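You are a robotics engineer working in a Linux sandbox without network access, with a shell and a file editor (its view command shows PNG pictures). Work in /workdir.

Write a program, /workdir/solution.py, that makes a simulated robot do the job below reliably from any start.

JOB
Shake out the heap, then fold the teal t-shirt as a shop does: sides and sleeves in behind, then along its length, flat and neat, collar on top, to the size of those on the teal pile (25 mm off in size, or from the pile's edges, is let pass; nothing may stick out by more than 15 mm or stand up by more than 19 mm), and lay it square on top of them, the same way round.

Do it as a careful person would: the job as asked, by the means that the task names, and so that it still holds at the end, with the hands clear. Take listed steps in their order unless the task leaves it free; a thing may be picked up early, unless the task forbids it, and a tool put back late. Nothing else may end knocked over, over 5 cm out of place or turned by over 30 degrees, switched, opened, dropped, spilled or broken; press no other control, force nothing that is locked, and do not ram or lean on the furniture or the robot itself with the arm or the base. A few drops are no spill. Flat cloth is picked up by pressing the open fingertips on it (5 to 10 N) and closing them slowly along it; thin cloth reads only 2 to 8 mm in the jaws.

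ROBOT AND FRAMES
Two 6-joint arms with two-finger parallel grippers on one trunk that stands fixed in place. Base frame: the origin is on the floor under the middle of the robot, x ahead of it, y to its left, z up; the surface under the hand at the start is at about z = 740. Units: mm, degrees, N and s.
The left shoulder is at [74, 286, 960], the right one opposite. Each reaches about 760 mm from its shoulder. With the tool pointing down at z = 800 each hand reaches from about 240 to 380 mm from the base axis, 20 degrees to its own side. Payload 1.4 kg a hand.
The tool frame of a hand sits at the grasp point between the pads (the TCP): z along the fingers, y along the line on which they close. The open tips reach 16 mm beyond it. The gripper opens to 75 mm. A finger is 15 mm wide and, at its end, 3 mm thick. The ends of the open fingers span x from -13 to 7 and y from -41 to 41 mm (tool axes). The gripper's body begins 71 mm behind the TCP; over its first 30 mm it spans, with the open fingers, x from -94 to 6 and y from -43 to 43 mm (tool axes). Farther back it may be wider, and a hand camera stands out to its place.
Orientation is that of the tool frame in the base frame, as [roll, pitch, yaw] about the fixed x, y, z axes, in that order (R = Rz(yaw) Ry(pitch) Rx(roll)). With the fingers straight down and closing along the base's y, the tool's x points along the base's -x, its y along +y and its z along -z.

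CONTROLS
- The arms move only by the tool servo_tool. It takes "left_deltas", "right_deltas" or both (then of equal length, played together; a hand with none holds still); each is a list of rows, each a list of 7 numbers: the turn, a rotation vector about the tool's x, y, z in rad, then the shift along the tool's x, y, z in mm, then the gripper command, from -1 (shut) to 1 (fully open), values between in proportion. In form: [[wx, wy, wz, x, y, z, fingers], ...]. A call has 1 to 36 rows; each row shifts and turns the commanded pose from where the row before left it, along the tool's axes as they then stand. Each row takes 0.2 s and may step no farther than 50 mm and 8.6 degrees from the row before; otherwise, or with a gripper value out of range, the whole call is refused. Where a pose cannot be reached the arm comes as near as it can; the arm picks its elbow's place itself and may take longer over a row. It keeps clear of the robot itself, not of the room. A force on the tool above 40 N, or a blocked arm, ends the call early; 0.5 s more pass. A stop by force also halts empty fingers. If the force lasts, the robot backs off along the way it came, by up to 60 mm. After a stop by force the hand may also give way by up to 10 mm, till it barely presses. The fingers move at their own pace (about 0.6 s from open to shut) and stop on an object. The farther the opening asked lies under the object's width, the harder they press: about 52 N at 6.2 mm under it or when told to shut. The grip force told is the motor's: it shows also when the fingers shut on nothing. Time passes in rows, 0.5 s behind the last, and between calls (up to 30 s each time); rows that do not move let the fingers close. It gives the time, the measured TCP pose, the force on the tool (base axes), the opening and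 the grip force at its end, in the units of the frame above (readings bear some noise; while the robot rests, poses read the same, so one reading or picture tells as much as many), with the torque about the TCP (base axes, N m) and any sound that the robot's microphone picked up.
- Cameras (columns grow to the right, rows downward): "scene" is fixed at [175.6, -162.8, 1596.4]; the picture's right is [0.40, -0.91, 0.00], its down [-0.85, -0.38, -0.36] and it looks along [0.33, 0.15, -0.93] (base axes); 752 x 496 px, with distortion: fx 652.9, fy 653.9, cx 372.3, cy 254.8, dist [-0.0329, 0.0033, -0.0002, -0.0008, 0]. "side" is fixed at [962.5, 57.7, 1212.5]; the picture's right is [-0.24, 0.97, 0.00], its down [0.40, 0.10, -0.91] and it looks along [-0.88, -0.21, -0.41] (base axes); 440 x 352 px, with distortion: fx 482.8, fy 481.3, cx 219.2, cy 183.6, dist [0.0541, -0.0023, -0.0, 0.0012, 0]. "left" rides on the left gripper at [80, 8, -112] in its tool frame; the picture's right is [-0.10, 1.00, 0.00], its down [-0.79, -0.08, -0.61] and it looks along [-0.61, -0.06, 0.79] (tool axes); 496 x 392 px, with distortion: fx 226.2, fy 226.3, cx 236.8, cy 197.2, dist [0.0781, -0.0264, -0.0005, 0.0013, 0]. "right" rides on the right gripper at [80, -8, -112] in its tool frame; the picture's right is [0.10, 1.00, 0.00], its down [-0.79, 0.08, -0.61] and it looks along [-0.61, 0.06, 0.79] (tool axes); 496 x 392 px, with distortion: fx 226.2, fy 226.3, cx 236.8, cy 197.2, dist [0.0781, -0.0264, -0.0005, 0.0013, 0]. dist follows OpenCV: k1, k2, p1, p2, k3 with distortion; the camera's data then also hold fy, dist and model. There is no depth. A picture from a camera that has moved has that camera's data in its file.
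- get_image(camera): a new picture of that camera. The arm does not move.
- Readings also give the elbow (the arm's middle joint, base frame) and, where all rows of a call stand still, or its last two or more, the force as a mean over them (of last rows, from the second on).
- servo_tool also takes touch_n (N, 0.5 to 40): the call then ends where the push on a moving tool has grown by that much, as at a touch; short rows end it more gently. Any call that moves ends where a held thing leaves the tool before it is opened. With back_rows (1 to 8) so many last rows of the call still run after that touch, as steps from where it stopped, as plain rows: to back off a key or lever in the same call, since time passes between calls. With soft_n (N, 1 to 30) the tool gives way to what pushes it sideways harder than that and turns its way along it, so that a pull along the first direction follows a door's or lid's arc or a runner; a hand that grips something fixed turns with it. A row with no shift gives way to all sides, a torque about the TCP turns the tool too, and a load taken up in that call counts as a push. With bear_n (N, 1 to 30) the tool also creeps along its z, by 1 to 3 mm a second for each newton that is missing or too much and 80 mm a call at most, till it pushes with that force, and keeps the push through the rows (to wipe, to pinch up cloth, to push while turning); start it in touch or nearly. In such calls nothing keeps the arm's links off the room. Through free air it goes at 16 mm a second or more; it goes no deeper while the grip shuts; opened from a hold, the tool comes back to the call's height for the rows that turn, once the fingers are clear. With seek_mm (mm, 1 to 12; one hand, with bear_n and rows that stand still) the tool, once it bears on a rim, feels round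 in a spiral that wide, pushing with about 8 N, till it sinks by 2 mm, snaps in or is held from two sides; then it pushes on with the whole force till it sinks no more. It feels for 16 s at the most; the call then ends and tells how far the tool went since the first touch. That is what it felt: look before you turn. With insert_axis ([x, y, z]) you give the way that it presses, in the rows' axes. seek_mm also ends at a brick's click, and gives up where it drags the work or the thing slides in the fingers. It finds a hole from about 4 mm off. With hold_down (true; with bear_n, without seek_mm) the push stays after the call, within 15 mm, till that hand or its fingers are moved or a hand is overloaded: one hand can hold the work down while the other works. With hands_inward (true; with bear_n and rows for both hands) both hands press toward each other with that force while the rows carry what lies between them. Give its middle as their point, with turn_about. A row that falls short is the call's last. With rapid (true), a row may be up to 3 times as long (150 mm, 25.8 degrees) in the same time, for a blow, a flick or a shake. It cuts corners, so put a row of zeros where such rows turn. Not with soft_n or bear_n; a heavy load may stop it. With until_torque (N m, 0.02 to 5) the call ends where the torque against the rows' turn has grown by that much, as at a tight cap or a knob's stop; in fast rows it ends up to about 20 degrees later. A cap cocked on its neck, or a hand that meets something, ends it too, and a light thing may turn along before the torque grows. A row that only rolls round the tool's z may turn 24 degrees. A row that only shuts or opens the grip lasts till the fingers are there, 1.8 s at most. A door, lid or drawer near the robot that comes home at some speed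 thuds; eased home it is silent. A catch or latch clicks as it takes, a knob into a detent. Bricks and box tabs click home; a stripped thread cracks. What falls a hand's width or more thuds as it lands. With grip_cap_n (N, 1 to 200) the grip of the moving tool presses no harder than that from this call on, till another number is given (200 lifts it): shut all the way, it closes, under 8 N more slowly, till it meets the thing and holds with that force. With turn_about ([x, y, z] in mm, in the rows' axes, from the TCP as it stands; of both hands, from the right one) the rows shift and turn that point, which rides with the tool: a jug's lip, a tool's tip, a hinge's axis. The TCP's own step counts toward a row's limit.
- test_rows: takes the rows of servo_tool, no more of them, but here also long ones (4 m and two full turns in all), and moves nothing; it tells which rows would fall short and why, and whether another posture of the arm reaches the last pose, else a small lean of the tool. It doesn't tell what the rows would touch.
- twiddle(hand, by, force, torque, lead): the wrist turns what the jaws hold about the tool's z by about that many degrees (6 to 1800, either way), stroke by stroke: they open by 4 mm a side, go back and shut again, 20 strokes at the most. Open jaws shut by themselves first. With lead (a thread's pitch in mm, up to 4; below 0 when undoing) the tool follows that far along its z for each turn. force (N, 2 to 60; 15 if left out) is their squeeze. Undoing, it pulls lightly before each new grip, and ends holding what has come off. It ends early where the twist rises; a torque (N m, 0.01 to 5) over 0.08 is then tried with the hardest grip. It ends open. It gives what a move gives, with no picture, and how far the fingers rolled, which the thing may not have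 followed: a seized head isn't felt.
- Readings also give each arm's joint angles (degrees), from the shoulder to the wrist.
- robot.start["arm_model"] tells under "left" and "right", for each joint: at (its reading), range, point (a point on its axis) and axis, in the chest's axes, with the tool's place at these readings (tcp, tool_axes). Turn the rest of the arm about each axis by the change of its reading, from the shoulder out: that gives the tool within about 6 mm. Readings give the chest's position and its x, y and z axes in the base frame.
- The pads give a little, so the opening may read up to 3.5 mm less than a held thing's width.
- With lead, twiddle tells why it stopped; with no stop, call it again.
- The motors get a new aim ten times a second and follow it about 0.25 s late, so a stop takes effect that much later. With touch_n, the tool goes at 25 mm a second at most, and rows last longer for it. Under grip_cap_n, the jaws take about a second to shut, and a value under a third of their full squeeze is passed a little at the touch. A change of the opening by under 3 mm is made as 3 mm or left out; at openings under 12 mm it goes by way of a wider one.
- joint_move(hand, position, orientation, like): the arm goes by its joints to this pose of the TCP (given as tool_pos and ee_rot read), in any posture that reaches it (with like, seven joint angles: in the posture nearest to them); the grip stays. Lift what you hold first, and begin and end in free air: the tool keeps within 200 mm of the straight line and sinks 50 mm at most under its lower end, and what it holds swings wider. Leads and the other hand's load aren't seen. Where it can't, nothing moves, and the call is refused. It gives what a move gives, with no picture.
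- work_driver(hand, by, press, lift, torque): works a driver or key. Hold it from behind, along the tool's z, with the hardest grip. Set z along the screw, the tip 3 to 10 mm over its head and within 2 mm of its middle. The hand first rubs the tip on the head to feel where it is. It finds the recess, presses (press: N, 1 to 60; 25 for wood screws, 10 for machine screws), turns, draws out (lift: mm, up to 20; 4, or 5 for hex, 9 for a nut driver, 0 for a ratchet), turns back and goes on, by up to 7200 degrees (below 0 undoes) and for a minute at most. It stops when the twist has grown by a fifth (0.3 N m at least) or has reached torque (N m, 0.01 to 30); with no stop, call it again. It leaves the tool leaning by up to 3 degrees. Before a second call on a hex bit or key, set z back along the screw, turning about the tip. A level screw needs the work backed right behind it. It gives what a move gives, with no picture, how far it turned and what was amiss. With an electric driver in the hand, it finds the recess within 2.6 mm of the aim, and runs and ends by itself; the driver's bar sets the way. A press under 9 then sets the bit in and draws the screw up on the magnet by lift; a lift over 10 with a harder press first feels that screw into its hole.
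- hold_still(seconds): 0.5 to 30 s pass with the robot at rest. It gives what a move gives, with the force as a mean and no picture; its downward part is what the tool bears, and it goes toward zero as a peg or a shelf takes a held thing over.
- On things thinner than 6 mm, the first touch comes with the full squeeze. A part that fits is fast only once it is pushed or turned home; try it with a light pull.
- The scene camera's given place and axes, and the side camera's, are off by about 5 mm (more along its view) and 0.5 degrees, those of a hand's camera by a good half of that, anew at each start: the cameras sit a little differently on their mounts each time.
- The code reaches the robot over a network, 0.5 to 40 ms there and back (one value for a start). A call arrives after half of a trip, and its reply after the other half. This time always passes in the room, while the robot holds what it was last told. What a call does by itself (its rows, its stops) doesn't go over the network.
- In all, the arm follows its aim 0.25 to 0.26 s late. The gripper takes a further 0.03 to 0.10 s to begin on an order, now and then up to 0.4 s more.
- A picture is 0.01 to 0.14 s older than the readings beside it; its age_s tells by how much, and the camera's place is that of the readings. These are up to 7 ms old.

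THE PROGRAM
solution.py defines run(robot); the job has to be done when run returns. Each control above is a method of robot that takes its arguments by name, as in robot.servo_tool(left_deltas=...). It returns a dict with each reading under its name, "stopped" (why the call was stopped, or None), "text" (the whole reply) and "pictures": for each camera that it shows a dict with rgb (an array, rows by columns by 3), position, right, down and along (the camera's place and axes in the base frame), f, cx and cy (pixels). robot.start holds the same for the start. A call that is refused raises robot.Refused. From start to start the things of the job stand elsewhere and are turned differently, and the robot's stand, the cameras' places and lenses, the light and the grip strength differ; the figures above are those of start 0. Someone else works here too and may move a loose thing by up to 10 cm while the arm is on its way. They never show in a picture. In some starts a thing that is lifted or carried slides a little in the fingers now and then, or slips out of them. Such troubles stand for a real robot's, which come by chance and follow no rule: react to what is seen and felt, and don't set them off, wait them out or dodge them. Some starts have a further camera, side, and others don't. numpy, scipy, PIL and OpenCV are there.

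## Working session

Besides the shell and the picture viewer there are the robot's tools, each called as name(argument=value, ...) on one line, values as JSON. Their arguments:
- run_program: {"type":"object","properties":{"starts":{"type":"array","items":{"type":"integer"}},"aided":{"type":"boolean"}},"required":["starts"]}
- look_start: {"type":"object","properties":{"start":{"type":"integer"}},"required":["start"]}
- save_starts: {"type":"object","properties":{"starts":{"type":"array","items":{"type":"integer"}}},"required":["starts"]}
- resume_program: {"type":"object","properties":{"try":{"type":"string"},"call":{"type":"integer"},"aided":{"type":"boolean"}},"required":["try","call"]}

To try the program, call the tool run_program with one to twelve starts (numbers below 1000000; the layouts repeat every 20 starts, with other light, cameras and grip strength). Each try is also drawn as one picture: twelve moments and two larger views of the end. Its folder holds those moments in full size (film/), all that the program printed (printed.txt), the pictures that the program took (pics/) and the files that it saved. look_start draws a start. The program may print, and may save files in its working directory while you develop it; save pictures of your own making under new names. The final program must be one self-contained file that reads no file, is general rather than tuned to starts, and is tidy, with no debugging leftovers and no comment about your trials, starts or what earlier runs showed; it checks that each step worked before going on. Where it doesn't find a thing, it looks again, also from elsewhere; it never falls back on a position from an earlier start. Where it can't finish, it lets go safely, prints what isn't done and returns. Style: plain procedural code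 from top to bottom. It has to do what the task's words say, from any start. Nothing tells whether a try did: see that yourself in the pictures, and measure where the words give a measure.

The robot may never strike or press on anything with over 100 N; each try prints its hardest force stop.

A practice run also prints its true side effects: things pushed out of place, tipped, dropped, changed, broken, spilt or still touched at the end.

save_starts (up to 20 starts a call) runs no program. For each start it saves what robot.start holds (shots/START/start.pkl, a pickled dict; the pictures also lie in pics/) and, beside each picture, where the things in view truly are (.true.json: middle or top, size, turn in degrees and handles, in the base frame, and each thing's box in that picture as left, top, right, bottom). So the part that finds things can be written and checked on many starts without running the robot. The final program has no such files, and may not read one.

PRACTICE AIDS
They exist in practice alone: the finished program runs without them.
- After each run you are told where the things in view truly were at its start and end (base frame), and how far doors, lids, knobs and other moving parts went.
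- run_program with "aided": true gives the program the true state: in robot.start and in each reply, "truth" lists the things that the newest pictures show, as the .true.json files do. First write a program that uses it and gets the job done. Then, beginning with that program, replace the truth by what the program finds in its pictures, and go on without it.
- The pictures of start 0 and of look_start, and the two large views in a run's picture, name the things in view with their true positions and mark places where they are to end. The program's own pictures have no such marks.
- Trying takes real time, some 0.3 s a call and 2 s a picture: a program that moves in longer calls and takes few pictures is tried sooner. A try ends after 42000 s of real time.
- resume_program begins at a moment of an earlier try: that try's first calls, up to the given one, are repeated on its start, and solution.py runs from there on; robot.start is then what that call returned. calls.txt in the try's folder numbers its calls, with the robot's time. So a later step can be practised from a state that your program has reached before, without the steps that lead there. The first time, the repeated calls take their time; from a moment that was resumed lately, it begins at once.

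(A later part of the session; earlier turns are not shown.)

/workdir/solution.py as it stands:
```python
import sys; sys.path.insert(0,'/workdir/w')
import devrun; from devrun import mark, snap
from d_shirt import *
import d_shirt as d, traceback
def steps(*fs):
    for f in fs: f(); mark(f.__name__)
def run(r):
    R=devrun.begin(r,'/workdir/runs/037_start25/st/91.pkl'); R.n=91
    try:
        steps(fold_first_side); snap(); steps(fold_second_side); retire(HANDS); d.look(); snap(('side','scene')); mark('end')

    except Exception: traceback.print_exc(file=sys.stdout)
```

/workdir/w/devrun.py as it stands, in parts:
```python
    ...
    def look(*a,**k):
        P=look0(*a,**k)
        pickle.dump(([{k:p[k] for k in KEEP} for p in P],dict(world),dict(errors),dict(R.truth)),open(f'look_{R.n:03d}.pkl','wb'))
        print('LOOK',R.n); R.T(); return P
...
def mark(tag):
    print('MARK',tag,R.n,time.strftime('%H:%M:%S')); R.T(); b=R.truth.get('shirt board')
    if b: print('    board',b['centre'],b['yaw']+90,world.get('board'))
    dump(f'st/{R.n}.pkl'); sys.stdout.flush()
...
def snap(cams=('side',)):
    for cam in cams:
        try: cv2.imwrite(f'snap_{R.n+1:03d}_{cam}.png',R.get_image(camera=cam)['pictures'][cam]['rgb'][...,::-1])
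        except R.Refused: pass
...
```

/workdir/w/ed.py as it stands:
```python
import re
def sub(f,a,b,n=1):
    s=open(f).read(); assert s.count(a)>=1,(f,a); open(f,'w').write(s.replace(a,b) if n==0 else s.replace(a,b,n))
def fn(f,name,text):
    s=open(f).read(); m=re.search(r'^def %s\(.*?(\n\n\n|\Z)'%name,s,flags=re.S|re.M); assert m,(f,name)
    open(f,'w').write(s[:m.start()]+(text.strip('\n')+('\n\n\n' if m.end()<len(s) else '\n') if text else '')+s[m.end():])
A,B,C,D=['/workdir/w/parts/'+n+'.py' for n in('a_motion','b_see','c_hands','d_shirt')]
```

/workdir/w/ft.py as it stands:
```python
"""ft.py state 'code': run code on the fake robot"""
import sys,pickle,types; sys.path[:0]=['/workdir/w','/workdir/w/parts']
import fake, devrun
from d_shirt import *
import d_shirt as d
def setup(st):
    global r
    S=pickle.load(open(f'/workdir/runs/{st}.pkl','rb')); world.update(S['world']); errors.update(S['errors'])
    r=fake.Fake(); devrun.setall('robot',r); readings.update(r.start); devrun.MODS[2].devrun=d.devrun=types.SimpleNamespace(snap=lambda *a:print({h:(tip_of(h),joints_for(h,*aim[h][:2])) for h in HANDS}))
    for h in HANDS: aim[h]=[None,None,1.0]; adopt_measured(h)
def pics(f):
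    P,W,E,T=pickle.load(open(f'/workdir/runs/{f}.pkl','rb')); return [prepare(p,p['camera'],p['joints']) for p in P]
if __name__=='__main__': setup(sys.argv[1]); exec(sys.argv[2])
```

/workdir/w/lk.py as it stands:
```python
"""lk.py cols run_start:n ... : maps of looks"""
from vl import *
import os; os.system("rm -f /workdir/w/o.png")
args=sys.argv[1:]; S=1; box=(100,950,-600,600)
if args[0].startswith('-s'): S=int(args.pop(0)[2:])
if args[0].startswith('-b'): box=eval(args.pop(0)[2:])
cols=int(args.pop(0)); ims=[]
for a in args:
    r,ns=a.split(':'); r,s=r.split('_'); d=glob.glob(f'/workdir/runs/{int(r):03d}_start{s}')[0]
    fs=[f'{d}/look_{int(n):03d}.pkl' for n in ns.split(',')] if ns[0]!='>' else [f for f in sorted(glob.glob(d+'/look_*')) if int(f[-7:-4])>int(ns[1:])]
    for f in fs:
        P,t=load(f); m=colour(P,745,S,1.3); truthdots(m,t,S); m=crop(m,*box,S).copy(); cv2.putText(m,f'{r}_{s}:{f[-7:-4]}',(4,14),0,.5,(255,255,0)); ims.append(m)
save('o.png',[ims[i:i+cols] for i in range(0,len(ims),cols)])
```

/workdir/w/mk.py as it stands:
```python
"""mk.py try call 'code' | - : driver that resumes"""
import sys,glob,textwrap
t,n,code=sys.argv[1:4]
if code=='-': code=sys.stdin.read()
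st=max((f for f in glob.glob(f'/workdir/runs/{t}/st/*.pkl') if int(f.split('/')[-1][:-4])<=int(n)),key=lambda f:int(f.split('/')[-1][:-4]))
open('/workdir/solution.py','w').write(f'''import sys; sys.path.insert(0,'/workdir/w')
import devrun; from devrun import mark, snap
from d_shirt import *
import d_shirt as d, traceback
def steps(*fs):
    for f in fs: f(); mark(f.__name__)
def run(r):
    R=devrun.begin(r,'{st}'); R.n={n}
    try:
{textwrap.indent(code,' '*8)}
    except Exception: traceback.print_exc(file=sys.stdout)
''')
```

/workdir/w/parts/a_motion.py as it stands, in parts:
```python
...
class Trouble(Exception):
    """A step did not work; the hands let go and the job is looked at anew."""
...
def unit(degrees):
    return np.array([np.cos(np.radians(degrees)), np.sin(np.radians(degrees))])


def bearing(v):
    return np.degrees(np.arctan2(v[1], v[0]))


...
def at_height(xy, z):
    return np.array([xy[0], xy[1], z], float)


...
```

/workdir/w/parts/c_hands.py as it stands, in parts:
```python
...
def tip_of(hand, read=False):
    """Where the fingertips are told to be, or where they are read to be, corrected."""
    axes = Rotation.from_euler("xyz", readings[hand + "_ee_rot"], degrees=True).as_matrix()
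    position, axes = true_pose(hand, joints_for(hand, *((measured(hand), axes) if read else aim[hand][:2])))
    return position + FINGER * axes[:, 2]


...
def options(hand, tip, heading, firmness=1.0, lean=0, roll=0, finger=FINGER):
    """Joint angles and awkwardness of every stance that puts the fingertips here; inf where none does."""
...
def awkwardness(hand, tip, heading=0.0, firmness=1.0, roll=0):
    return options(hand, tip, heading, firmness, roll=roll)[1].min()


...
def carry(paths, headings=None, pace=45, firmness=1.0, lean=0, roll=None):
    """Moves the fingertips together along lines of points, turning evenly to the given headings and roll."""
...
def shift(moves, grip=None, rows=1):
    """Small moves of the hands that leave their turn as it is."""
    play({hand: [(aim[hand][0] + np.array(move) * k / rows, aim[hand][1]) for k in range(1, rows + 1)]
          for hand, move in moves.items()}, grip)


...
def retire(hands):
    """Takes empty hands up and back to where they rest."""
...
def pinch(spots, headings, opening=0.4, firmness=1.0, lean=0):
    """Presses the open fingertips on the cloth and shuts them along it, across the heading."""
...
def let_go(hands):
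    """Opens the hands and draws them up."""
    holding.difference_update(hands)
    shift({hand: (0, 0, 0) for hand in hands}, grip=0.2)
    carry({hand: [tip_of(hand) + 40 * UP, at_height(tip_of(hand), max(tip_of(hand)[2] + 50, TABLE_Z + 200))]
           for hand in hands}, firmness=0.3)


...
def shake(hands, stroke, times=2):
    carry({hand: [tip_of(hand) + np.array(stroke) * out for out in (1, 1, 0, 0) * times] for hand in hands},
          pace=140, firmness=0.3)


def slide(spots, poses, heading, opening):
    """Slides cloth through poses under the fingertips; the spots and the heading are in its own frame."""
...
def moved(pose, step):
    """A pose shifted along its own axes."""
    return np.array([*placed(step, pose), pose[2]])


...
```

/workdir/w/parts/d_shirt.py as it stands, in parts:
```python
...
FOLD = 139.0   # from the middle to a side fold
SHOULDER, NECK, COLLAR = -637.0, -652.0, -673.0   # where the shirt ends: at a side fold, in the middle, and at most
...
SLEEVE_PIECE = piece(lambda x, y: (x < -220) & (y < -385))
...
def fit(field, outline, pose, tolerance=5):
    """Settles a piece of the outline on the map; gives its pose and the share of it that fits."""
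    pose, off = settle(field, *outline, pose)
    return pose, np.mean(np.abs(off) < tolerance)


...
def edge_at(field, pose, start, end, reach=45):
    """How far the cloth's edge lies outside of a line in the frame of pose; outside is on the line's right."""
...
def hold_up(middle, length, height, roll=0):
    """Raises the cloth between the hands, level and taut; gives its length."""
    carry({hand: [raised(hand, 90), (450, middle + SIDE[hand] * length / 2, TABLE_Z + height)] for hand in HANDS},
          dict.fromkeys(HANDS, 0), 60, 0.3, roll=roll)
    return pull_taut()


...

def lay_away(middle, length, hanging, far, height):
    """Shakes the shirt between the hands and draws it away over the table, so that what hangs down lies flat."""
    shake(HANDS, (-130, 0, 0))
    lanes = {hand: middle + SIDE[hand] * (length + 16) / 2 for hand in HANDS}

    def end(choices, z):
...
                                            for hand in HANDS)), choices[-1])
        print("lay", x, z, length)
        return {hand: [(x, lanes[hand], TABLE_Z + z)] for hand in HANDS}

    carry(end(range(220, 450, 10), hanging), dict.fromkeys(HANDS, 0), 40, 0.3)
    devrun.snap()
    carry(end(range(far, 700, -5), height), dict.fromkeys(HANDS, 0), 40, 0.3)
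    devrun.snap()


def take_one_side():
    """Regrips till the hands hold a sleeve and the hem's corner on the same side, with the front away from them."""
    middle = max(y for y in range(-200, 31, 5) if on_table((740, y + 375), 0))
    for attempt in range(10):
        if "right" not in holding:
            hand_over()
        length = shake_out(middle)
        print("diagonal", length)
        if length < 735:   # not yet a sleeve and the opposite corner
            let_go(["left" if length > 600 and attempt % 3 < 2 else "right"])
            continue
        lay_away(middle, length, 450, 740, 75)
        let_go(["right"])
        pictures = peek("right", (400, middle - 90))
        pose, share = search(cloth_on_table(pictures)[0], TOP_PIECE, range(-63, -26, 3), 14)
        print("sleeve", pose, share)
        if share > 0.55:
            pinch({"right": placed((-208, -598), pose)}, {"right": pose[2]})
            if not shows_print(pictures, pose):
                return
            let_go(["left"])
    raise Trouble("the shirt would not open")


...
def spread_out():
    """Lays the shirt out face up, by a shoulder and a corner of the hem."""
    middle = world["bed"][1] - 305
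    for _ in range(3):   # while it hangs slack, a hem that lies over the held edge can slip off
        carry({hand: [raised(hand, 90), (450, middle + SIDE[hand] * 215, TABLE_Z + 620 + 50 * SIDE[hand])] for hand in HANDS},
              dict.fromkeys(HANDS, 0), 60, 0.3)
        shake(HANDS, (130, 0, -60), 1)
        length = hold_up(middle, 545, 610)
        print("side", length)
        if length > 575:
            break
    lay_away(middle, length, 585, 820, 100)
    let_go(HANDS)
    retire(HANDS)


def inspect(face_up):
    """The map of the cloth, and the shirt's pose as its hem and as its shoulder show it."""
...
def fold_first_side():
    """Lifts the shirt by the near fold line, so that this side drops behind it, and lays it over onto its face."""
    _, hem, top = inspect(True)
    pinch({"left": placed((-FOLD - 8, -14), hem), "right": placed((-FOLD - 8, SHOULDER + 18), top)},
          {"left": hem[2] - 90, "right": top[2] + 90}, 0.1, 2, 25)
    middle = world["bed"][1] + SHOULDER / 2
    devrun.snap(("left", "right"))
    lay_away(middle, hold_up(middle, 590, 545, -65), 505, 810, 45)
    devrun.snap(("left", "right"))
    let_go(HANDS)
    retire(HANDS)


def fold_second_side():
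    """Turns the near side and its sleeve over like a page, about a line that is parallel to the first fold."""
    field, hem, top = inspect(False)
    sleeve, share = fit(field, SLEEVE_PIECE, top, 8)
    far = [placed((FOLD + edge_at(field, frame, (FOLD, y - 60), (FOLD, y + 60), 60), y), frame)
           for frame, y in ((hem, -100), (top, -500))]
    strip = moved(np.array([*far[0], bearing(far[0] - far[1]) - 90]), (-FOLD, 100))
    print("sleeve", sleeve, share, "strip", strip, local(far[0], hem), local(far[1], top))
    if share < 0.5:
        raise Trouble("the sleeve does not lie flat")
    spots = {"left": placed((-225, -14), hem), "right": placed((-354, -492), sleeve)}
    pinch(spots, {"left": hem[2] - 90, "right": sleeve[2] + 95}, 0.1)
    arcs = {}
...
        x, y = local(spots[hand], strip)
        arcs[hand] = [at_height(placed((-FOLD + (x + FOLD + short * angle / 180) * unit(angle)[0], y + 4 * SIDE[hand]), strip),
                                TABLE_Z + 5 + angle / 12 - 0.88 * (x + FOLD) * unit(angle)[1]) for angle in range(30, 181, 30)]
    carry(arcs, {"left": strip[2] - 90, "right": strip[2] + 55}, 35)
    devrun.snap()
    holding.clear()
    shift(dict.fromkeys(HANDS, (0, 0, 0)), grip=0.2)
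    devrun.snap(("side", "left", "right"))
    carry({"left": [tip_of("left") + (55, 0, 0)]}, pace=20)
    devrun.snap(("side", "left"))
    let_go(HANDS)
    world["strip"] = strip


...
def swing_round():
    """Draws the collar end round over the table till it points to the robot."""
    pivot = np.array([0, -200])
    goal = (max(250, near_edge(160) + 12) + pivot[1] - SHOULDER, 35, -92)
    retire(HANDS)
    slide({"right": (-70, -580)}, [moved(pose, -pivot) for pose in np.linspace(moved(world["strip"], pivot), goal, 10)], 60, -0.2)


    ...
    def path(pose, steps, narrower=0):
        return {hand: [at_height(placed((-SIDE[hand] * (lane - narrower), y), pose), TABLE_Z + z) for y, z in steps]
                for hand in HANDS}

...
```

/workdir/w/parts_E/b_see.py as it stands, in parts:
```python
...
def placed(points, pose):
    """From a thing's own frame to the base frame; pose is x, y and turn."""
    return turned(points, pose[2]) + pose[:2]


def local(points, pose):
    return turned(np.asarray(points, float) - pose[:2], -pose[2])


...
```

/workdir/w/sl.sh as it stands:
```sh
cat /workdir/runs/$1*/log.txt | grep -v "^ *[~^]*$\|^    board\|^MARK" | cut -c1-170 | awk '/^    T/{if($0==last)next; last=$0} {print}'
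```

```bash
cd /workdir && sh w/sl.sl 2>/dev/null; sh w/sl.sh 061 | grep -v "w0.0 |r\|^LOOK"; python3 w/lk.py -s2 -b300,900,-500,330 3 '61_25:>90'; cat w/sn.py; python3 w/sn.py 4 480 '061*/snap_*'
```

```text
    T [[740, 242, 750], [453, 251, 742], [353, -290, 741], [719, -274, 750]] neck [706, -408, 742] open 0.79 top 772.0
inspect [684.5 245.6  -1.1] 1.0 [666.  242.1   3.1] 1.0
print 0.26332288401253917
#99 3r 131.2s 7R  |l 542,232,838 e3,-3,10 F0,1,2 w41.6 |r 557,-386,829 e3,2,9 F6,-2,1 w40.9
#100 2r 132.2s 2  |l 543,231,785 e4,-3,9 F1,0,-0 w41.6 |r 555,-387,777 e1,1,10 F-1,-0,1 w40.9
#101 15r 133.8s 3  |l 546,232,765 e10,-5,24 F-0,-0,8 w41.0 |r 556,-387,758 e4,2,27 F-3,0,8 w40.9
#102 70r 139.3s 1  |l 545,231,765 e10,-5,24 F-2,-1,6 w3.4 |r 560,-386,758 e8,2,27 F-2,1,5 w3.8
#105 38r 142.8s 12R  |l 426,232,1314 e-4,-4,-5 F-1,0,-0 w3.2 |r 445,-342,1289 e-1,7,1 F-1,0,-2 w3.8
    T [[457, 263, 891], [427, 254, 1227], [443, -293, 1069], [465, -274, 800]] neck [457, -378, 1154] open 0.15 top 1292.0
#106 7r 143.5s 1  |l 430,250,1310 e-0,-7,-9 F0,-2,2 w3.2 |r 448,-362,1278 e3,6,-9 F-0,1,-1 w3.8
#107 8r 144.5s 1  |l 431,264,1312 e1,-13,-8 F2,-3,4 w3.2 |r 445,-374,1284 e-0,13,-2 F2,2,1 w3.8
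#108 6r 145.2s 1  |l 432,271,1311 e2,-18,-8 F1,-4,4 w3.2 |r 445,-380,1284 e0,19,-3 F-1,4,-4 w3.8
#109 26r 147.9s 10R  |l 428,269,1310 e-3,-21,-9 F-1,-3,-4 w3.2 |r 442,-382,1274 e-3,16,-13 F2,2,3 w3.8
    T [[531, 263, 902], [449, 268, 1207], [424, -271, 1083], [587, -279, 816]] neck [447, -396, 1136] open 0.23 top 1287.0
lay 280 505 651.6746141315306
#110 16r 149.8s 5  |l 251,255,1265 e-1,-11,-6 F-1,-2,0 w3.2 |r 275,-378,1245 e-0,7,-2 F1,3,0 w3.8
    T [[237, 256, 858], [261, 262, 1173], [255, -278, 1051], [270, -280, 758]] neck [283, -406, 1111] open 0.13 top 1252.0
lay 810 45 651.6746141315306
#112 43r 154.3s 18  |l 786,270,811 e5,-6,-4 F-6,1,2 w3.2 |r 800,-378,788 e-2,9,6 F4,0,-0 w3.6
    T [[447, 253, 742], [745, 258, 747], [633, -283, 747], [366, -271, 741]] neck [703, -408, 743] open 0.75 top 792.0
#116 10r 155.6s 1  |l 787,273,816 e5,-2,1 F-2,1,2 w45.0 |r 799,-386,789 e-2,2,7 F1,0,-0 w44.6
#117 4r 157.0s 4  |l 781,274,954 e0,-2,-15 F-4,1,-1 w45.0 |r 803,-386,925 e1,1,-11 F-1,0,-1 w44.6
#118 3r 159.5s 10R  |l 336,257,1117 e1,-5,6 F2,-0,1 w45.0 |r 337,-302,1114 e-0,-2,3 F1,-1,2 w44.6
    T [[451, 250, 742], [750, 252, 748], [632, -284, 747], [367, -272, 741]] neck [700, -411, 742] open 0.78 top 761.0
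inspect [672.  254.4   2.1] 1.0 [678.  238.1   2. ] 1.0
print 0.0
sleeve [663.  246.4   3.6] 0.75 strip [701.4 261.6  -0.4] [ 164. -100.] [ 141. -500.]
#127 2r 170.7s 8R  |l 457,224,838 e8,0,10 F-0,-1,1 w40.9 |r 350,-267,825 e7,-1,4 F2,0,1 w40.9
#128 2r 171.6s 2  |l 453,223,782 e5,-1,6 F3,-0,0 w40.9 |r 347,-268,775 e4,-2,6 F-1,0,1 w40.9
#129 9r 172.7s 3  |l 455,224,762 e10,-1,17 F-2,-0,7 w40.9 |r 347,-268,755 e8,-2,12 F-0,0,8 w40.9
#130 13r 173.9s 1  |l 462,223,763 e17,-2,19 F-1,-0,7 w2.5 |r 355,-267,755 e15,-2,12 F-1,1,6 w1.9
Traceback (most recent call last):
  File "solution.py", line 10, in run
    steps(fold_first_side); snap(); steps(fold_second_side); retire(HANDS); d.look(); snap(('side','scene')); mark('end')
  File "solution.py", line 6, in steps
    for f in fs: f(); mark(f.__name__)
  File "/workdir/w/parts/d_shirt.py", line 283, in fold_second_side
    carry(arcs, {"left": strip[2] - 90, "right": strip[2] + 55}, 35)
  File "/workdir/w/parts/c_hands.py", line 83, in carry
    routes[hand] = postures(hand, tips, np.linspace((first[0], rolls[hand]), last, len(tips) + 1)[1:], firmness, lean, first)
  File "/workdir/w/parts/c_hands.py", line 61, in postures
    raise Trouble(f"the {hand} hand cannot reach {np.round(tip)}")
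a_motion.Trouble: the right hand cannot reach [ 750. -274.  760.]
"""sn.py cols scale files...: crops round the teal"""
import sys,glob,cv2,numpy as np
cols,S=int(sys.argv[1]),int(sys.argv[2]); fs=sum([sorted(glob.glob('/workdir/runs/'+a)) for a in sys.argv[3:]],[]); ims=[]
for f in fs:
    im=cv2.imread(f); b,g,r=cv2.GaussianBlur(im,(0,0),2).astype(float).transpose(2,0,1); m=((g-r)/(g+r+20)>.2).astype(np.uint8)
    n,l,st,_=cv2.connectedComponentsWithStats(m); x,y,w,h=st[1+st[1:,4].argmax()][:4] if n>1 else (0,0,*im.shape[1::-1])
    s=int(max(w,h)*1.15+20); c=cv2.getRectSubPix(cv2.copyMakeBorder(im,400,400,400,400,0),(s,s),(400+x+w/2,400+y+h/2)); c=cv2.resize(c,(S,S),interpolation=cv2.INTER_CUBIC)
    c=(255*(c/255)**.7).astype(np.uint8); cv2.putText(c,f.split('/')[3][:3]+' '+f.split('/')[-1][5:-4],(4,14),0,.5,(0,255,255)); ims.append(c)
ims+=[ims[0]*0]*(-len(ims)%cols)
cv2.imwrite('/workdir/w/o2.png',np.vstack([np.hstack(ims[i:i+cols]) for i in range(0,len(ims),cols)]))
```

View /workdir/w/o.png

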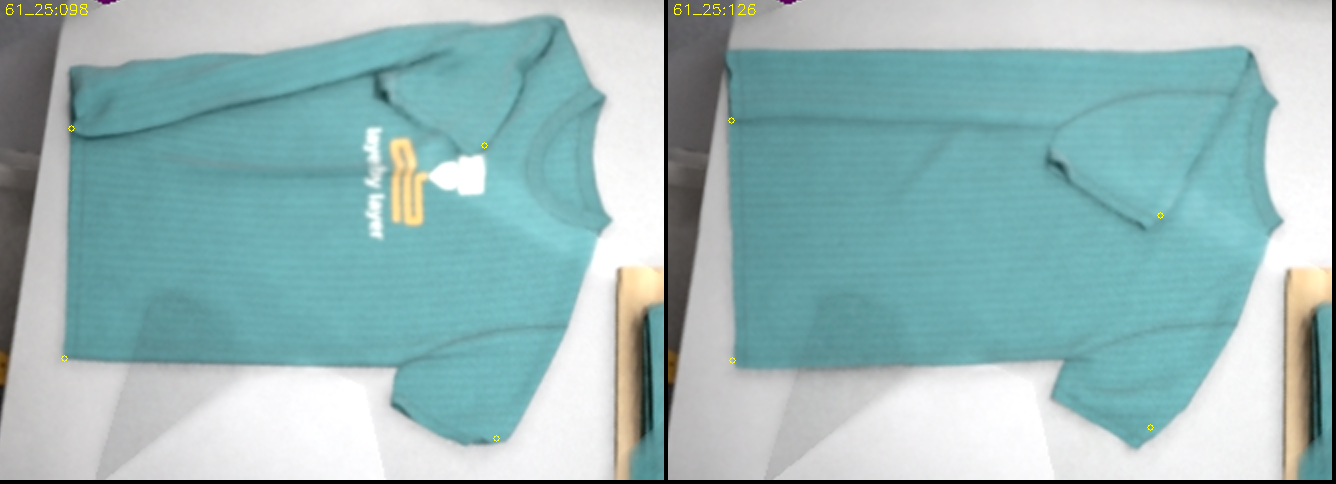

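View /workdir/w/o2.png

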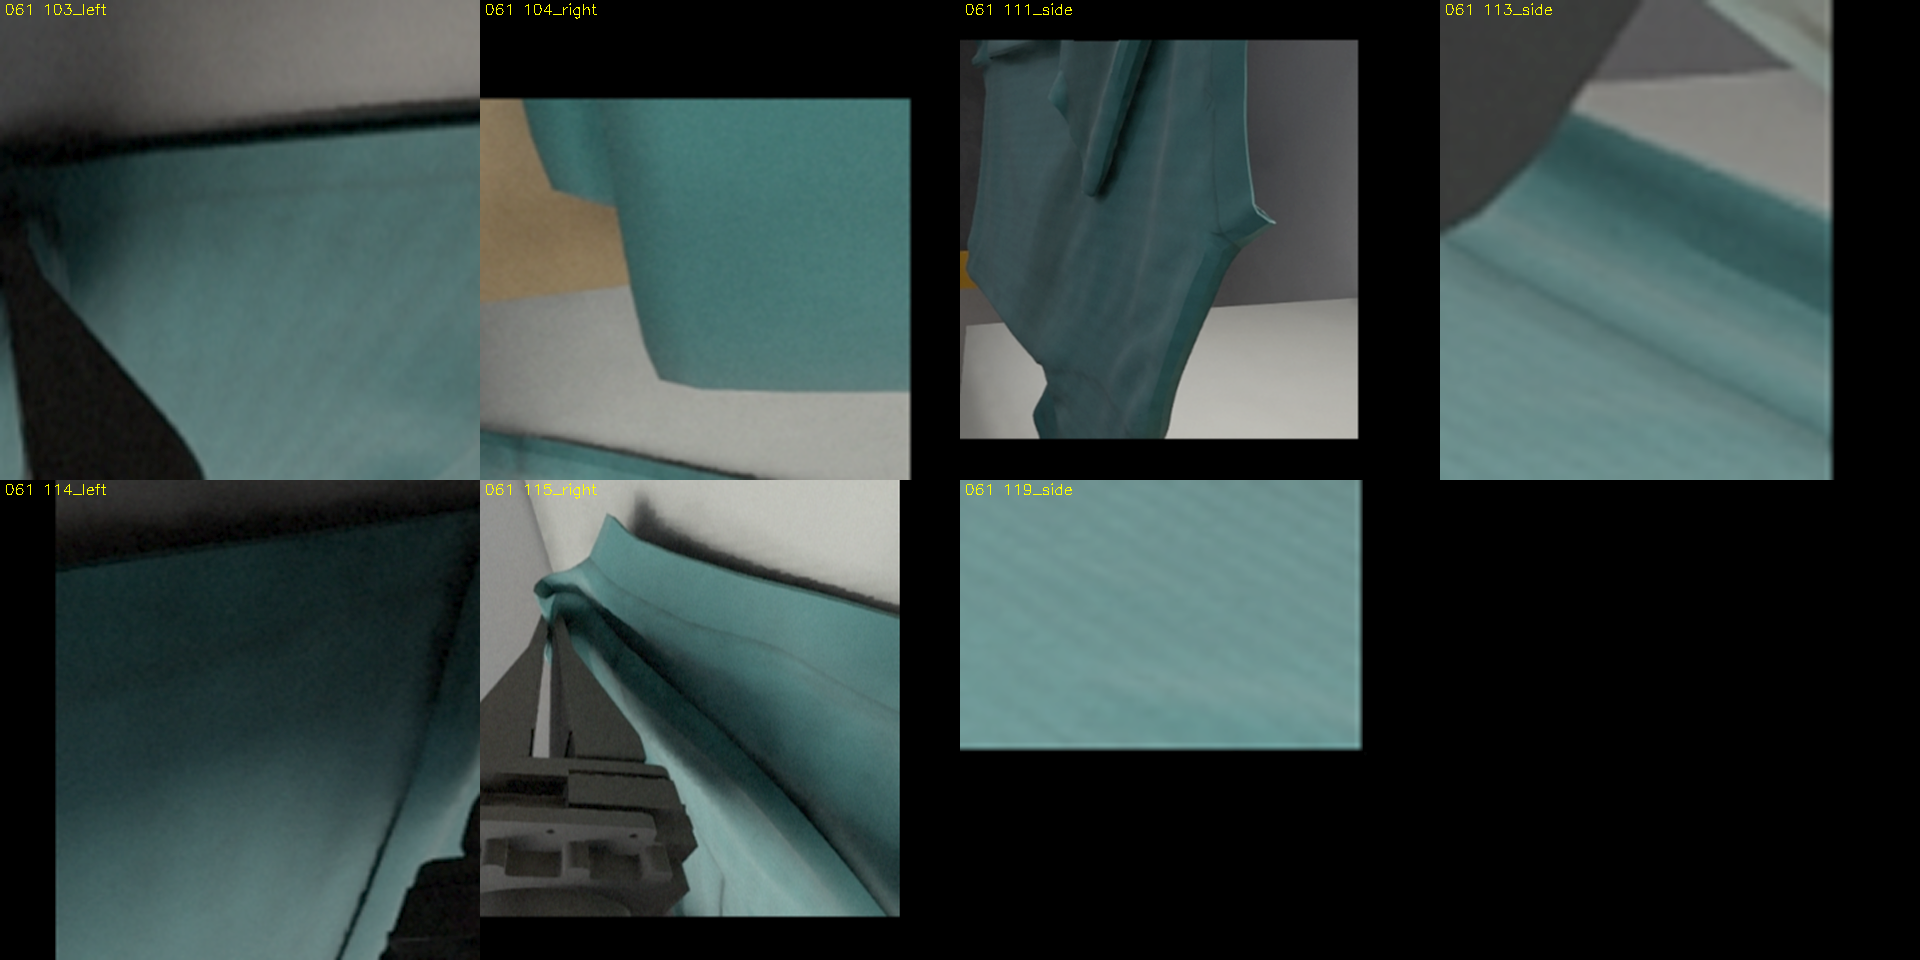

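```bash
cd /workdir && python3 - <<'E'
import sys; sys.path.insert(0,'w')
from ed import *
sub(D,'''    devrun.snap(("left", "right"))
    lay_away(middle, hold_up(middle, 590, 545, -65), 505, 810, 45)
    devrun.snap(("left", "right"))
''','''    lay_away(middle, hold_up(middle, 610, 545, -65), 505, 770, 45)
''')
sub(D,'placed((-FOLD - 8, SHOULDER + 18), top)','placed((-FOLD - 12, SHOULDER + 20), top)')
E
python3 w/mk.py 037_start25 91 - <<E
steps(fold_first_side); steps(fold_second_side); retire(HANDS); d.look(); snap(('side','scene')); mark('end')
E
```

```text
(no output)
```

resume_program(try="037_start25", call=91, aided=true)

```text
start 25: the program ran to its end; ended at 166 s after 29 calls; force stops 0; side effects: shirt board was pushed out of place; picture: runs/062_start25/film.png
truly, at the start (base frame, mm): teal t-shirt middle [487.0, -131.0, 784.0], its own corners (two of the hem, then the upper outer ends) [[493.0, -37.0, 744.0], [504.0, -144.0, 742.0], [375.0, -33.0, 752.0], [557.0, -72.0, 741.0]], the middle of its top edge [440.0, -235.0, 745.0], 12% lying open
truly, at the end (base frame, mm): teal t-shirt middle [619.0, -102.0, 745.0], its own corners (two of the hem, then the upper outer ends) [[421.0, 259.0, 742.0], [715.0, 251.0, 747.0], [610.0, -286.0, 749.0], [382.0, -252.0, 741.0]], the middle of its top edge [660.0, -405.0, 742.0], 77% lying open; smoked cupboard door middle [-28.0, 478.0, 1228.0], turned to 0.0 degrees (shut 0.0, open 110.0)
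truly, parts that move: smoked cupboard door turns from 0 (shut) to 110 (open) degrees: 0 at the start, 0 to 0 on the way, 0 at the end
```

```bash
cd /workdir && sh w/sl.sh 062 | grep -v "w0.0 |r\|^LOOK"; python3 w/lk.py -s2 -b200,900,-500,330 3 '62_25:>100' 61_25:126 37_25:120; python3 w/sn.py 4 480 '062*/snap_*'
```

```text
    T [[740, 242, 750], [453, 251, 742], [353, -290, 741], [719, -274, 750]] neck [706, -408, 742] open 0.79 top 772.0
inspect [684.  244.4  -0.9] 1.0 [665.8 241.7   3.1] 1.0
print 0.2727272727272727
#99 2r 131.2s 7R  |l 542,230,837 e3,-3,9 F0,1,2 w41.6 |r 552,-389,828 e2,-2,9 F-1,0,1 w40.9
#100 3r 132.1s 2  |l 543,230,785 e4,-3,9 F1,-1,1 w41.6 |r 551,-387,776 e1,-0,9 F0,1,1 w40.9
#101 14r 133.8s 3  |l 543,230,765 e8,-5,25 F0,-1,7 w41.0 |r 552,-387,758 e3,-0,27 F-2,0,8 w40.9
#102 65r 139.3s 1  |l 545,230,765 e10,-5,24 F-2,-0,9 w3.4 |r 558,-386,758 e9,0,27 F-2,1,6 w3.4
#103 36r 142.8s 13R  |l 427,245,1314 e-3,-2,-4 F-3,1,-5 w3.2 |r 446,-351,1280 e1,7,-7 F-1,0,-1 w3.2
    T [[465, 276, 897], [443, 266, 1219], [438, -285, 1077], [474, -256, 793]] neck [452, -380, 1139] open 0.14 top 1291.0
#104 7r 143.5s 1  |l 431,259,1311 e1,-9,-8 F1,-2,3 w3.2 |r 444,-369,1284 e-2,10,-2 F-2,2,-5 w3.2
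#105 6r 144.3s 1  |l 432,269,1311 e2,-16,-9 F-1,-3,-2 w3.2 |r 445,-376,1283 e-0,18,-3 F-0,4,-5 w3.2
#106 27r 147.3s 12R  |l 425,265,1312 e-5,-20,-7 F-2,-2,-4 w3.4 |r 449,-382,1277 e4,13,-10 F-0,2,-2 w3.2
    T [[565, 268, 916], [449, 263, 1208], [463, -276, 1091], [602, -262, 817]] neck [484, -397, 1134] open 0.26 top 1289.0
lay 280 505 646.1844452566742
#107 16r 149.1s 5  |l 247,253,1265 e-5,-9,-5 F1,-2,2 w3.4 |r 276,-376,1247 e0,6,-1 F-0,4,0 w3.2
    T [[238, 262, 864], [262, 259, 1171], [256, -281, 1059], [293, -262, 763]] neck [287, -399, 1104] open 0.12 top 1257.0
lay 770 45 646.1844452566742
#109 38r 153.2s 17  |l 749,263,819 e-1,-9,5 F-9,2,1 w3.2 |r 764,-379,791 e2,5,4 F5,1,-1 w3.2
    T [[418, 262, 742], [709, 255, 748], [609, -285, 749], [382, -251, 741]] neck [661, -403, 742] open 0.73 top 796.0
#111 10r 154.4s 1  |l 751,265,825 e1,-7,10 F-0,0,1 w45.2 |r 764,-384,789 e2,0,3 F0,0,0 w45.4
#112 2r 155.8s 4  |l 748,271,971 e1,-1,1 F-2,1,-1 w45.2 |r 764,-384,932 e1,1,-8 F0,0,1 w45.4
#113 2r 158.2s 8R  |l 335,259,1116 e1,-2,5 F1,-0,3 w45.2 |r 340,-298,1107 e3,2,-4 F-2,-1,-2 w45.4
    T [[421, 259, 742], [715, 251, 747], [610, -286, 749], [382, -252, 741]] neck [660, -405, 742] open 0.77 top 771.0
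inspect [638.7 259.8   1.2] 1.0 [652.7 245.    1. ] 0.9333333333333333
print 0.0
sleeve [654.1 247.    0.8] 0.45454545454545453 strip [668.4 262.9   0.2] [ 167. -100.] [ 148. -500.]
Traceback (most recent call last):
  File "solution.py", line 10, in run
    steps(fold_first_side); steps(fold_second_side); retire(HANDS); d.look(); snap(('side','scene')); mark('end')
  File "solution.py", line 6, in steps
    for f in fs: f(); mark(f.__name__)
  File "/workdir/w/parts/d_shirt.py", line 273, in fold_second_side
    raise Trouble("the sleeve does not lie flat")
a_motion.Trouble: the sleeve does not lie flat
```

View /workdir/w/o.png

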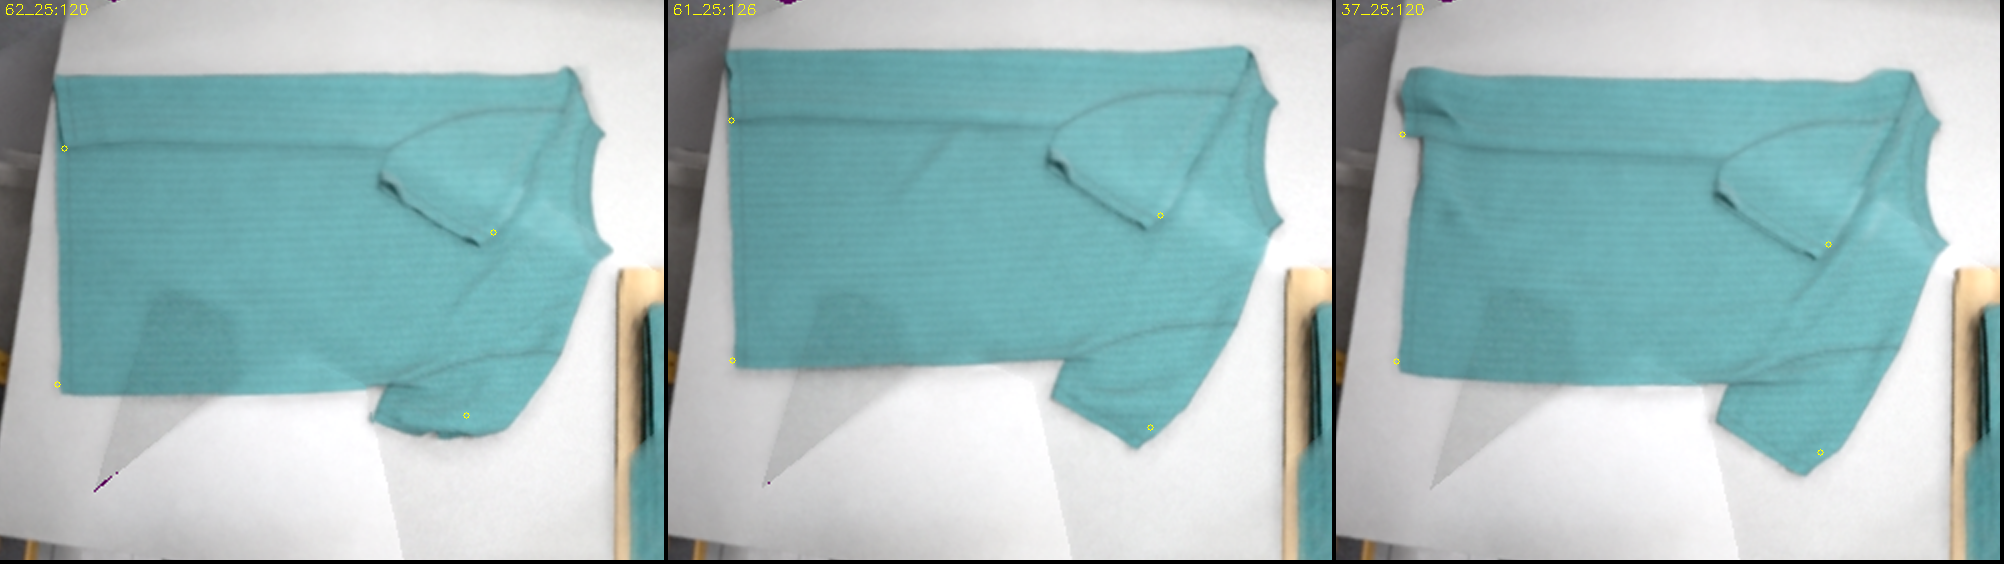

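```bash
cd /workdir && python3 - <<'E'
import sys; sys.path.insert(0,'w')
from ed import *
fn(D,'lay_away','''
def lay_away(middle, length, hanging, far, height):
    """Draws the shirt between the hands away over the table, so that what hangs down lies flat."""
    def first_in_reach(hands, choices, z):
        x = next((x for x in choices if all(awkwardness(hand, np.array([x, lanes[hand], TABLE_Z + z]), 0, 0.3, rolls[hand]) < 8
                                            for hand in hands)), choices[-1])
        print("lay", x, z, length)
        return {hand: [(x, lanes[hand], TABLE_Z + z)] for hand in hands}

    lanes = {hand: middle + SIDE[hand] * (length + 16) / 2 for hand in HANDS}
    near = first_in_reach(["left"], range(220, 450, 10), hanging) | first_in_reach(["right"], range(200, 450, 10), hanging)
    carry(near, dict.fromkeys(HANDS, 0), 20, 0.3)
    devrun.snap()
    carry(first_in_reach(HANDS, range(far, 700, -5), height), dict.fromkeys(HANDS, 0), 40, 0.3)
    devrun.snap()
''')
sub(D,'''    lay_away(middle, length, 450, 740, 75)''','''    shake(HANDS, (-130, 0, 0))
        lay_away(middle, length, 450, 740, 75)''')
sub(D,'''    lay_away(middle, length, 585, 820, 100)''','''    shake(HANDS, (-130, 0, 0))
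    lay_away(middle, length, 585, 820, 100)''')
sub(D,'-65), 505, 770, 45)','-65), 515, 770, 45)')
E
cat > w/t1.py <<'E'
P=pics("037_start25/look_098")
d.look=lambda *a:P
fold_first_side()
E
python3 w/ft.py 046_start25/st/128 "$(cat w/t1.py)"; grep -n -B2 -A2 "shake(HANDS, (-130" w/parts/d_shirt.py
```

```text
inspect [684.2 244.6  -1. ] 1.0 [666.3 241.5   3.1] 1.0
print 0.2711598746081505
lay 280 515 644.6339022339557
lay 230 515 644.6339022339557
{'left': (array([ 280. ,  276.8, 1255. ]), array([-60.8, -29.8,  76.3,  79.8,  54.1,  30.2])), 'right': (array([ 230. , -383.8, 1255. ]), array([ 41.4, -35.5,  93.9,  80.4, -77.1, -21.6]))}
lay 770 45 644.6339022339557
{'left': (array([770. , 276.8, 785. ]), array([-9.1, 71.8, 52.5, -2.8, 16.6, 54.7])), 'right': (array([ 770. , -383.8,  785. ]), array([ -4.4,  79.1,  39.4,   9.1,   4. , -70.6]))}
208-            let_go(["left" if length > 600 and attempt % 3 < 2 else "right"])
209-            continue
210:        shake(HANDS, (-130, 0, 0))
211-        lay_away(middle, length, 450, 740, 75)
212-        let_go(["right"])
--
235-        if length > 575:
236-            break
237:    shake(HANDS, (-130, 0, 0))
238-    lay_away(middle, length, 585, 820, 100)
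239-    let_go(HANDS)
```

```bash
cd /workdir && cat > w/t2.py <<'E'
for hand,y in (('right',-384),('right',-350),('left',277),('left',310)):
  for x in (200,220,240,260,280):
    j,c=options(hand,np.array([x,y,1255.]),0,0.3,0,-45)
    ok=np.isfinite(c).any(1); print(hand,y,x,SWIVELS[ok,0].astype(int).tolist())
    for sgn in (1,-1):
        cc=np.where(SWIVELS*sgn>0,c,np.inf); i=np.unravel_index(cc.argmin(),cc.shape)
        if np.isfinite(cc[i]): print('      ',SWIVELS[i],TILTS[i],round(cc[i],1),j[i])
E
python3 w/ft.py 046_start25/st/128 "$(cat w/t2.py)"
```

```text
right -384 200 []
right -384 220 []
right -384 240 [-45, -40, -35]
       -35.0 72.0 3.0 [ 26.1 -34.3  84.7  75.2 -55.9 -18.7]
right -384 260 [-50, -45, -40, -35, -30, -25, -20, -15, -10, -5, 0, 5, 10]
       5.0 69.0 2.3 [-54.  -31.9  80.4  79.7  53.6 -78.8]
       -10.0 60.0 1.7 [-20.6 -29.3  73.2  78.    9.6 -53.4]
right -384 280 [-55, -50, -45, -40, -35, -30, -25, -20, -15, -10, -5, 0, 5, 10, 15]
       5.0 66.0 1.8 [-41.9 -29.2  78.5  75.2  42.2 -71.5]
       -5.0 60.0 1.5 [-23.8 -26.5  72.6  76.7  16.7 -57.8]
right -350 200 []
right -350 220 []
right -350 240 [-30]
       -30.0 81.0 4.9 [ 50.9 -35.2  90.2  82.  -76.7  -3.4]
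right -350 260 [-40, -35, -30, -25, -20, -15, -10]
       -20.0 66.0 2.0 [ 23.4 -31.7  79.2  75.6 -38.5 -27. ]
right -350 280 [-45, -40, -35, -30, -25, -20, -15, -10, -5, 0, 5, 10, 15, 20]
       5.0 63.0 1.6 [-21.3 -30.5  76.9  74.7  23.7 -60.7]
       -5.0 60.0 1.5 [ -3.5 -28.   73.4  76.1  -0.8 -47.4]
left 277 200 []
left 277 220 []
left 277 240 []
left 277 260 []
left 277 280 [-5, 0, 5, 10]
       5.0 72.0 2.2 [-63.3 -30.6  78.8  77.2  63.3   8.3]
       -5.0 57.0 2.5 [-38.5 -23.7  62.1  83.4  28.8  26.4]
left 310 200 []
left 310 220 []
left 310 240 []
left 310 260 []
left 310 280 [5, 10, 15, 20]
       10.0 63.0 2.3 [-41.9 -26.7  68.8  81.4  45.7  16.2]
```

```bash
cd /workdir && python3 - <<'E'
import sys; sys.path.insert(0,'w')
from ed import *
fn(D,'lay_away','''
def lay_away(middle, length, start, far, height):
    """Draws the shirt between the hands away over the table, so that what hangs down lies flat.

    It starts so high that the lowest tip is under way when it lands, and is not folded under."""
    def first_in_reach(choices, z):
        x = next((x for x in choices if all(awkwardness(hand, np.array([x, lanes[hand], TABLE_Z + z]), 0, 0.3, rolls[hand]) < 8
                                            for hand in HANDS)), choices[-1])
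        print("lay", x, z, length)
        return x, TABLE_Z + z

    lanes = {hand: middle + SIDE[hand] * (length + 16) / 2 for hand in HANDS}
    way = [*np.linspace(tip_of("left")[::2], first_in_reach(range(270, 450, 10), start), 8)[1:],
           first_in_reach(range(far, 700, -5), height)]
    carry({hand: [(x, lanes[hand], z) for x, z in way] for hand in HANDS}, dict.fromkeys(HANDS, 0), 40, 0.3)
    devrun.snap()
''')
sub(D,'hold_up(middle, 610, 545, -65), 515, 770, 45)','hold_up(middle, 610, 570, -65), 570, 790, 45)')
sub(D,'''    arcs = {}
    for hand, short in''','''    nearer = min(0, 665 - placed((0, -500), strip)[0])
    arcs = {}
    for hand, short in''')
sub(D,'''arcs[hand] = [at_height(placed((-FOLD + (x + FOLD + short * angle / 180) * unit(angle)[0], y + 4 * SIDE[hand]), strip),
                                TABLE_Z + 5 + angle / 12 - 0.88 * (x + FOLD) * unit(angle)[1]) for angle in range(30, 181, 30)]
''','''arcs[hand] = [at_height(placed((nearer - FOLD + (x + FOLD + short * angle / 180) * unit(angle)[0], y + 4 * SIDE[hand]), strip),
                                TABLE_Z + 8 + angle / 15 - 0.88 * (x + FOLD) * unit(angle)[1]) for angle in range(0, 181, 30)]
''')
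sub(D,'world["strip"] = strip','world["strip"] = moved(strip, (nearer, 0))')
E
sed -n '/^def fold_second_side/,/^def side_edges/p' w/parts/d_shirt.py; sh w/sl.sh 046 | sed -n '/^#121/,/^#129/p'
```

```text
def fold_second_side():
    """Turns the near side and its sleeve over like a page, about a line that is parallel to the first fold."""
    field, hem, top = inspect(False)
    sleeve, share = fit(field, SLEEVE_PIECE, top, 8)
    far = [placed((FOLD + edge_at(field, frame, (FOLD, y - 60), (FOLD, y + 60), 60), y), frame)
           for frame, y in ((hem, -100), (top, -500))]
    strip = moved(np.array([*far[0], bearing(far[0] - far[1]) - 90]), (-FOLD, 100))
    print("sleeve", sleeve, share, "strip", strip, local(far[0], hem), local(far[1], top))
    if share < 0.5:
        raise Trouble("the sleeve does not lie flat")
    spots = {"left": placed((-225, -14), hem), "right": placed((-354, -492), sleeve)}
    pinch(spots, {"left": hem[2] - 90, "right": sleeve[2] + 95}, 0.1)
    nearer = min(0, 665 - placed((0, -500), strip)[0])
    arcs = {}
    for hand, short in (("left", 8), ("right", 26)):
        x, y = local(spots[hand], strip)
        arcs[hand] = [at_height(placed((nearer - FOLD + (x + FOLD + short * angle / 180) * unit(angle)[0], y + 4 * SIDE[hand]), strip),
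                                TABLE_Z + 8 + angle / 15 - 0.88 * (x + FOLD) * unit(angle)[1]) for angle in range(0, 181, 30)]
    carry(arcs, {"left": strip[2] - 90, "right": strip[2] + 55}, 35)
    devrun.snap()
    holding.clear()
    shift(dict.fromkeys(HANDS, (0, 0, 0)), grip=0.2)
    devrun.snap(("side", "left", "right"))
    carry({"left": [tip_of("left") + (55, 0, 0)]}, pace=20)
    devrun.snap(("side", "left"))
    let_go(HANDS)
    world["strip"] = moved(strip, (nearer, 0))


def side_edges(field, pose, y):
#121 2r 167.3s 8R  |l 446,231,838 e5,0,9 F2,0,1 w41.6 |r 316,-262,828 e6,-2,6 F1,-0,2 w40.9
#122 2r 168.3s 2  |l 444,229,785 e4,-1,8 F-2,-0,1 w41.6 |r 313,-262,775 e3,-2,5 F0,1,1 w40.9
#123 10r 169.4s 3  |l 447,230,762 e9,-2,17 F-2,-0,6 w41.6 |r 317,-263,755 e9,-4,18 F-4,1,16 w40.7
#124 12r 170.5s 1  |l 458,228,764 e20,-3,19 F-1,-0,7 w2.3 |r 332,-260,756 e25,-1,18 F-1,-0,13 w2.1
#125 51r 175.6s 22  |l 626,229,792 e4,-2,11 F1,0,-0 w2.3 |r 721,-280,771 e0,-2,8 F-7,-0,2 w1.5
    T [[604, 227, 764], [729, 252, 747], [593, -284, 745], [727, -263, 756]] neck [666, -406, 742] open 0.5 top 794.0
#127 13r 177.2s 1  |l 622,230,782 e1,-1,2 F-1,0,-0 w44.6 |r 720,-280,767 e-1,-2,5 F2,-0,-1 w45.2
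#128 10r 178.8s 5  |l 616,222,958 e1,-3,-6 F-2,1,-1 w44.6 |r 722,-277,931 e1,2,-9 F-1,1,-2 w45.2
    T [[608, 232, 762], [729, 252, 747], [593, -284, 745], [729, -254, 761]] neck [666, -406, 742] open 0.5 top 783.0
#129 2r 181.2s 9R  |l 576,150,842 e5,-8,11 F-2,1,1 w52.6 |r 566,-325,832 e4,2,14 F-0,0,1 w52.2
```

```bash
cd /workdir && python3 - <<'E'
import sys; sys.path.insert(0,'w')
from ed import *
fn(D,'fold_second_side','''
def fold_second_side():
    """Turns the near side and its sleeve over like a page, about a line that is parallel to the first fold."""
    field, hem, top = inspect(False)
    sleeve, share = fit(field, SLEEVE_PIECE, top, 8)
    far = [placed((FOLD + edge_at(field, frame, (FOLD, y - 60), (FOLD, y + 60), 60), y), frame)
           for frame, y in ((hem, -100), (top, -500))]
    strip = moved(np.array([*far[0], bearing(far[0] - far[1]) - 90]), (-FOLD - 9, 100))   # the fold's height hides 9 mm
    print("sleeve", sleeve, share, "strip", strip, local(far[0], hem), local(far[1], top))
    if share < 0.5:
        raise Trouble("the sleeve does not lie flat")
    pinch({"left": placed((-232, -16), hem), "right": placed((-356, -492), sleeve)}, {"left": hem[2] - 90, "right": sleeve[2] + 95}, 0.1)
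    world["strip"] = moved(strip, (min(0, 660 - placed((0, -500), strip)[0]), 0))
    arcs = {}
    for hand in HANDS:
        radius, y = local(tip_of(hand, read=True)[:2], strip) + (FOLD, 4 * SIDE[hand])
        arcs[hand] = [at_height(placed((radius * unit(angle)[0] - FOLD, y), world["strip"]),
                                TABLE_Z + 8 + angle / 15 - 0.88 * radius * unit(angle)[1]) for angle in range(0, 181, 30)]
    carry(arcs, {"left": strip[2] - 90, "right": strip[2] + 55}, 35)
    devrun.snap()
    holding.clear()
    shift(dict.fromkeys(HANDS, (0, 0, 0)), grip=0.2)
    devrun.snap(("side", "left", "right"))
    carry({"left": [tip_of("left") + (45, 0, 0)], "right": [tip_of("right") + (25, 0, 12)]}, pace=20, firmness=0.3)
    devrun.snap(("side", "left"))
    let_go(HANDS)
    retire(HANDS)
''')
sub(D,'''    retire(HANDS)
    slide({"right": (-70, -580)}''','''    slide({"right": (-70, -580)}''')
E
cat > w/t1.py <<'E'
P=pics("037_start25/look_098")
d.look=lambda *a:P
fold_first_side()
P=pics("061_start25/look_126")
fold_second_side()
E
python3 w/ft.py 046_start25/st/128 "$(cat w/t1.py)"; python3 w/mk.py 037_start25 91 - <<E
steps(fold_first_side); steps(fold_second_side); d.look(); snap(('side','scene')); mark('end')
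E
```

```text
inspect [684.2 244.6  -1. ] 1.0 [666.3 241.5   3.1] 1.0
print 0.2711598746081505
lay 280 570 641.9415466934006
lay 790 45 641.9415466934006
{'left': (array([790. , 275.5, 785. ]), array([-9.3, 75.9, 49.1, -9.6, 17.9, 56.3])), 'right': (array([ 790. , -382.5,  785. ]), array([ -4.2,  84. ,  34.1,   3.4,   4. , -70.2]))}
inspect [672.  254.4   2.1] 1.0 [678.  238.1   2. ] 1.0
print 0.0
sleeve [663.  246.4   3.6] 0.75 strip [692.4 261.6  -0.4] [ 164. -100.] [ 141. -500.]
{'left': (array([636.5, 232.3, 760. ]), array([-18.3,  77.9,  31.8,  61.5,  22. ,  98.9])), 'right': (array([ 731.4, -273.9,  760. ]), array([ -1.8,  81.8,  30. ,  24.8,  19.7, -21.4]))}
{'left': (array([636.5, 232.3, 760. ]), array([-18.3,  77.9,  31.8,  61.5,  22. ,  98.9])), 'right': (array([ 731.4, -273.9,  760. ]), array([ -1.8,  81.8,  30. ,  24.8,  19.7, -21.4]))}
{'left': (array([681.5, 232.3, 760. ]), array([ -2.9,  72.8,  38.6,  37. , -20.4,  38.8])), 'right': (array([ 756.4, -273.9,  772. ]), array([ -0.5,  80.5,  34.6,  13.5,  12.6, -12. ]))}
```

resume_program(try="037_start25", call=91, aided=true)

```text
start 25: the program ran to its end; ended at 191 s after 51 calls; force stops 0; side effects: shirt board was pushed out of place; picture: runs/063_start25/film.png
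truly, at the start (base frame, mm): teal t-shirt middle [487.0, -131.0, 784.0], its own corners (two of the hem, then the upper outer ends) [[493.0, -37.0, 744.0], [504.0, -144.0, 742.0], [375.0, -33.0, 752.0], [557.0, -72.0, 741.0]], the middle of its top edge [440.0, -235.0, 745.0], 12% lying open
truly, at the end (base frame, mm): teal t-shirt middle [661.0, -88.0, 747.0], its own corners (two of the hem, then the upper outer ends) [[528.0, 256.0, 758.0], [707.0, 270.0, 748.0], [610.0, -267.0, 749.0], [702.0, -217.0, 764.0]], the middle of its top edge [679.0, -390.0, 742.0], 56% lying open; smoked cupboard door middle [-28.0, 478.0, 1228.0], turned to 0.0 degrees (shut 0.0, open 110.0)
truly, parts that move: smoked cupboard door turns from 0 (shut) to 110 (open) degrees: 0 at the start, 0 to 0 on the way, 0 at the end
```

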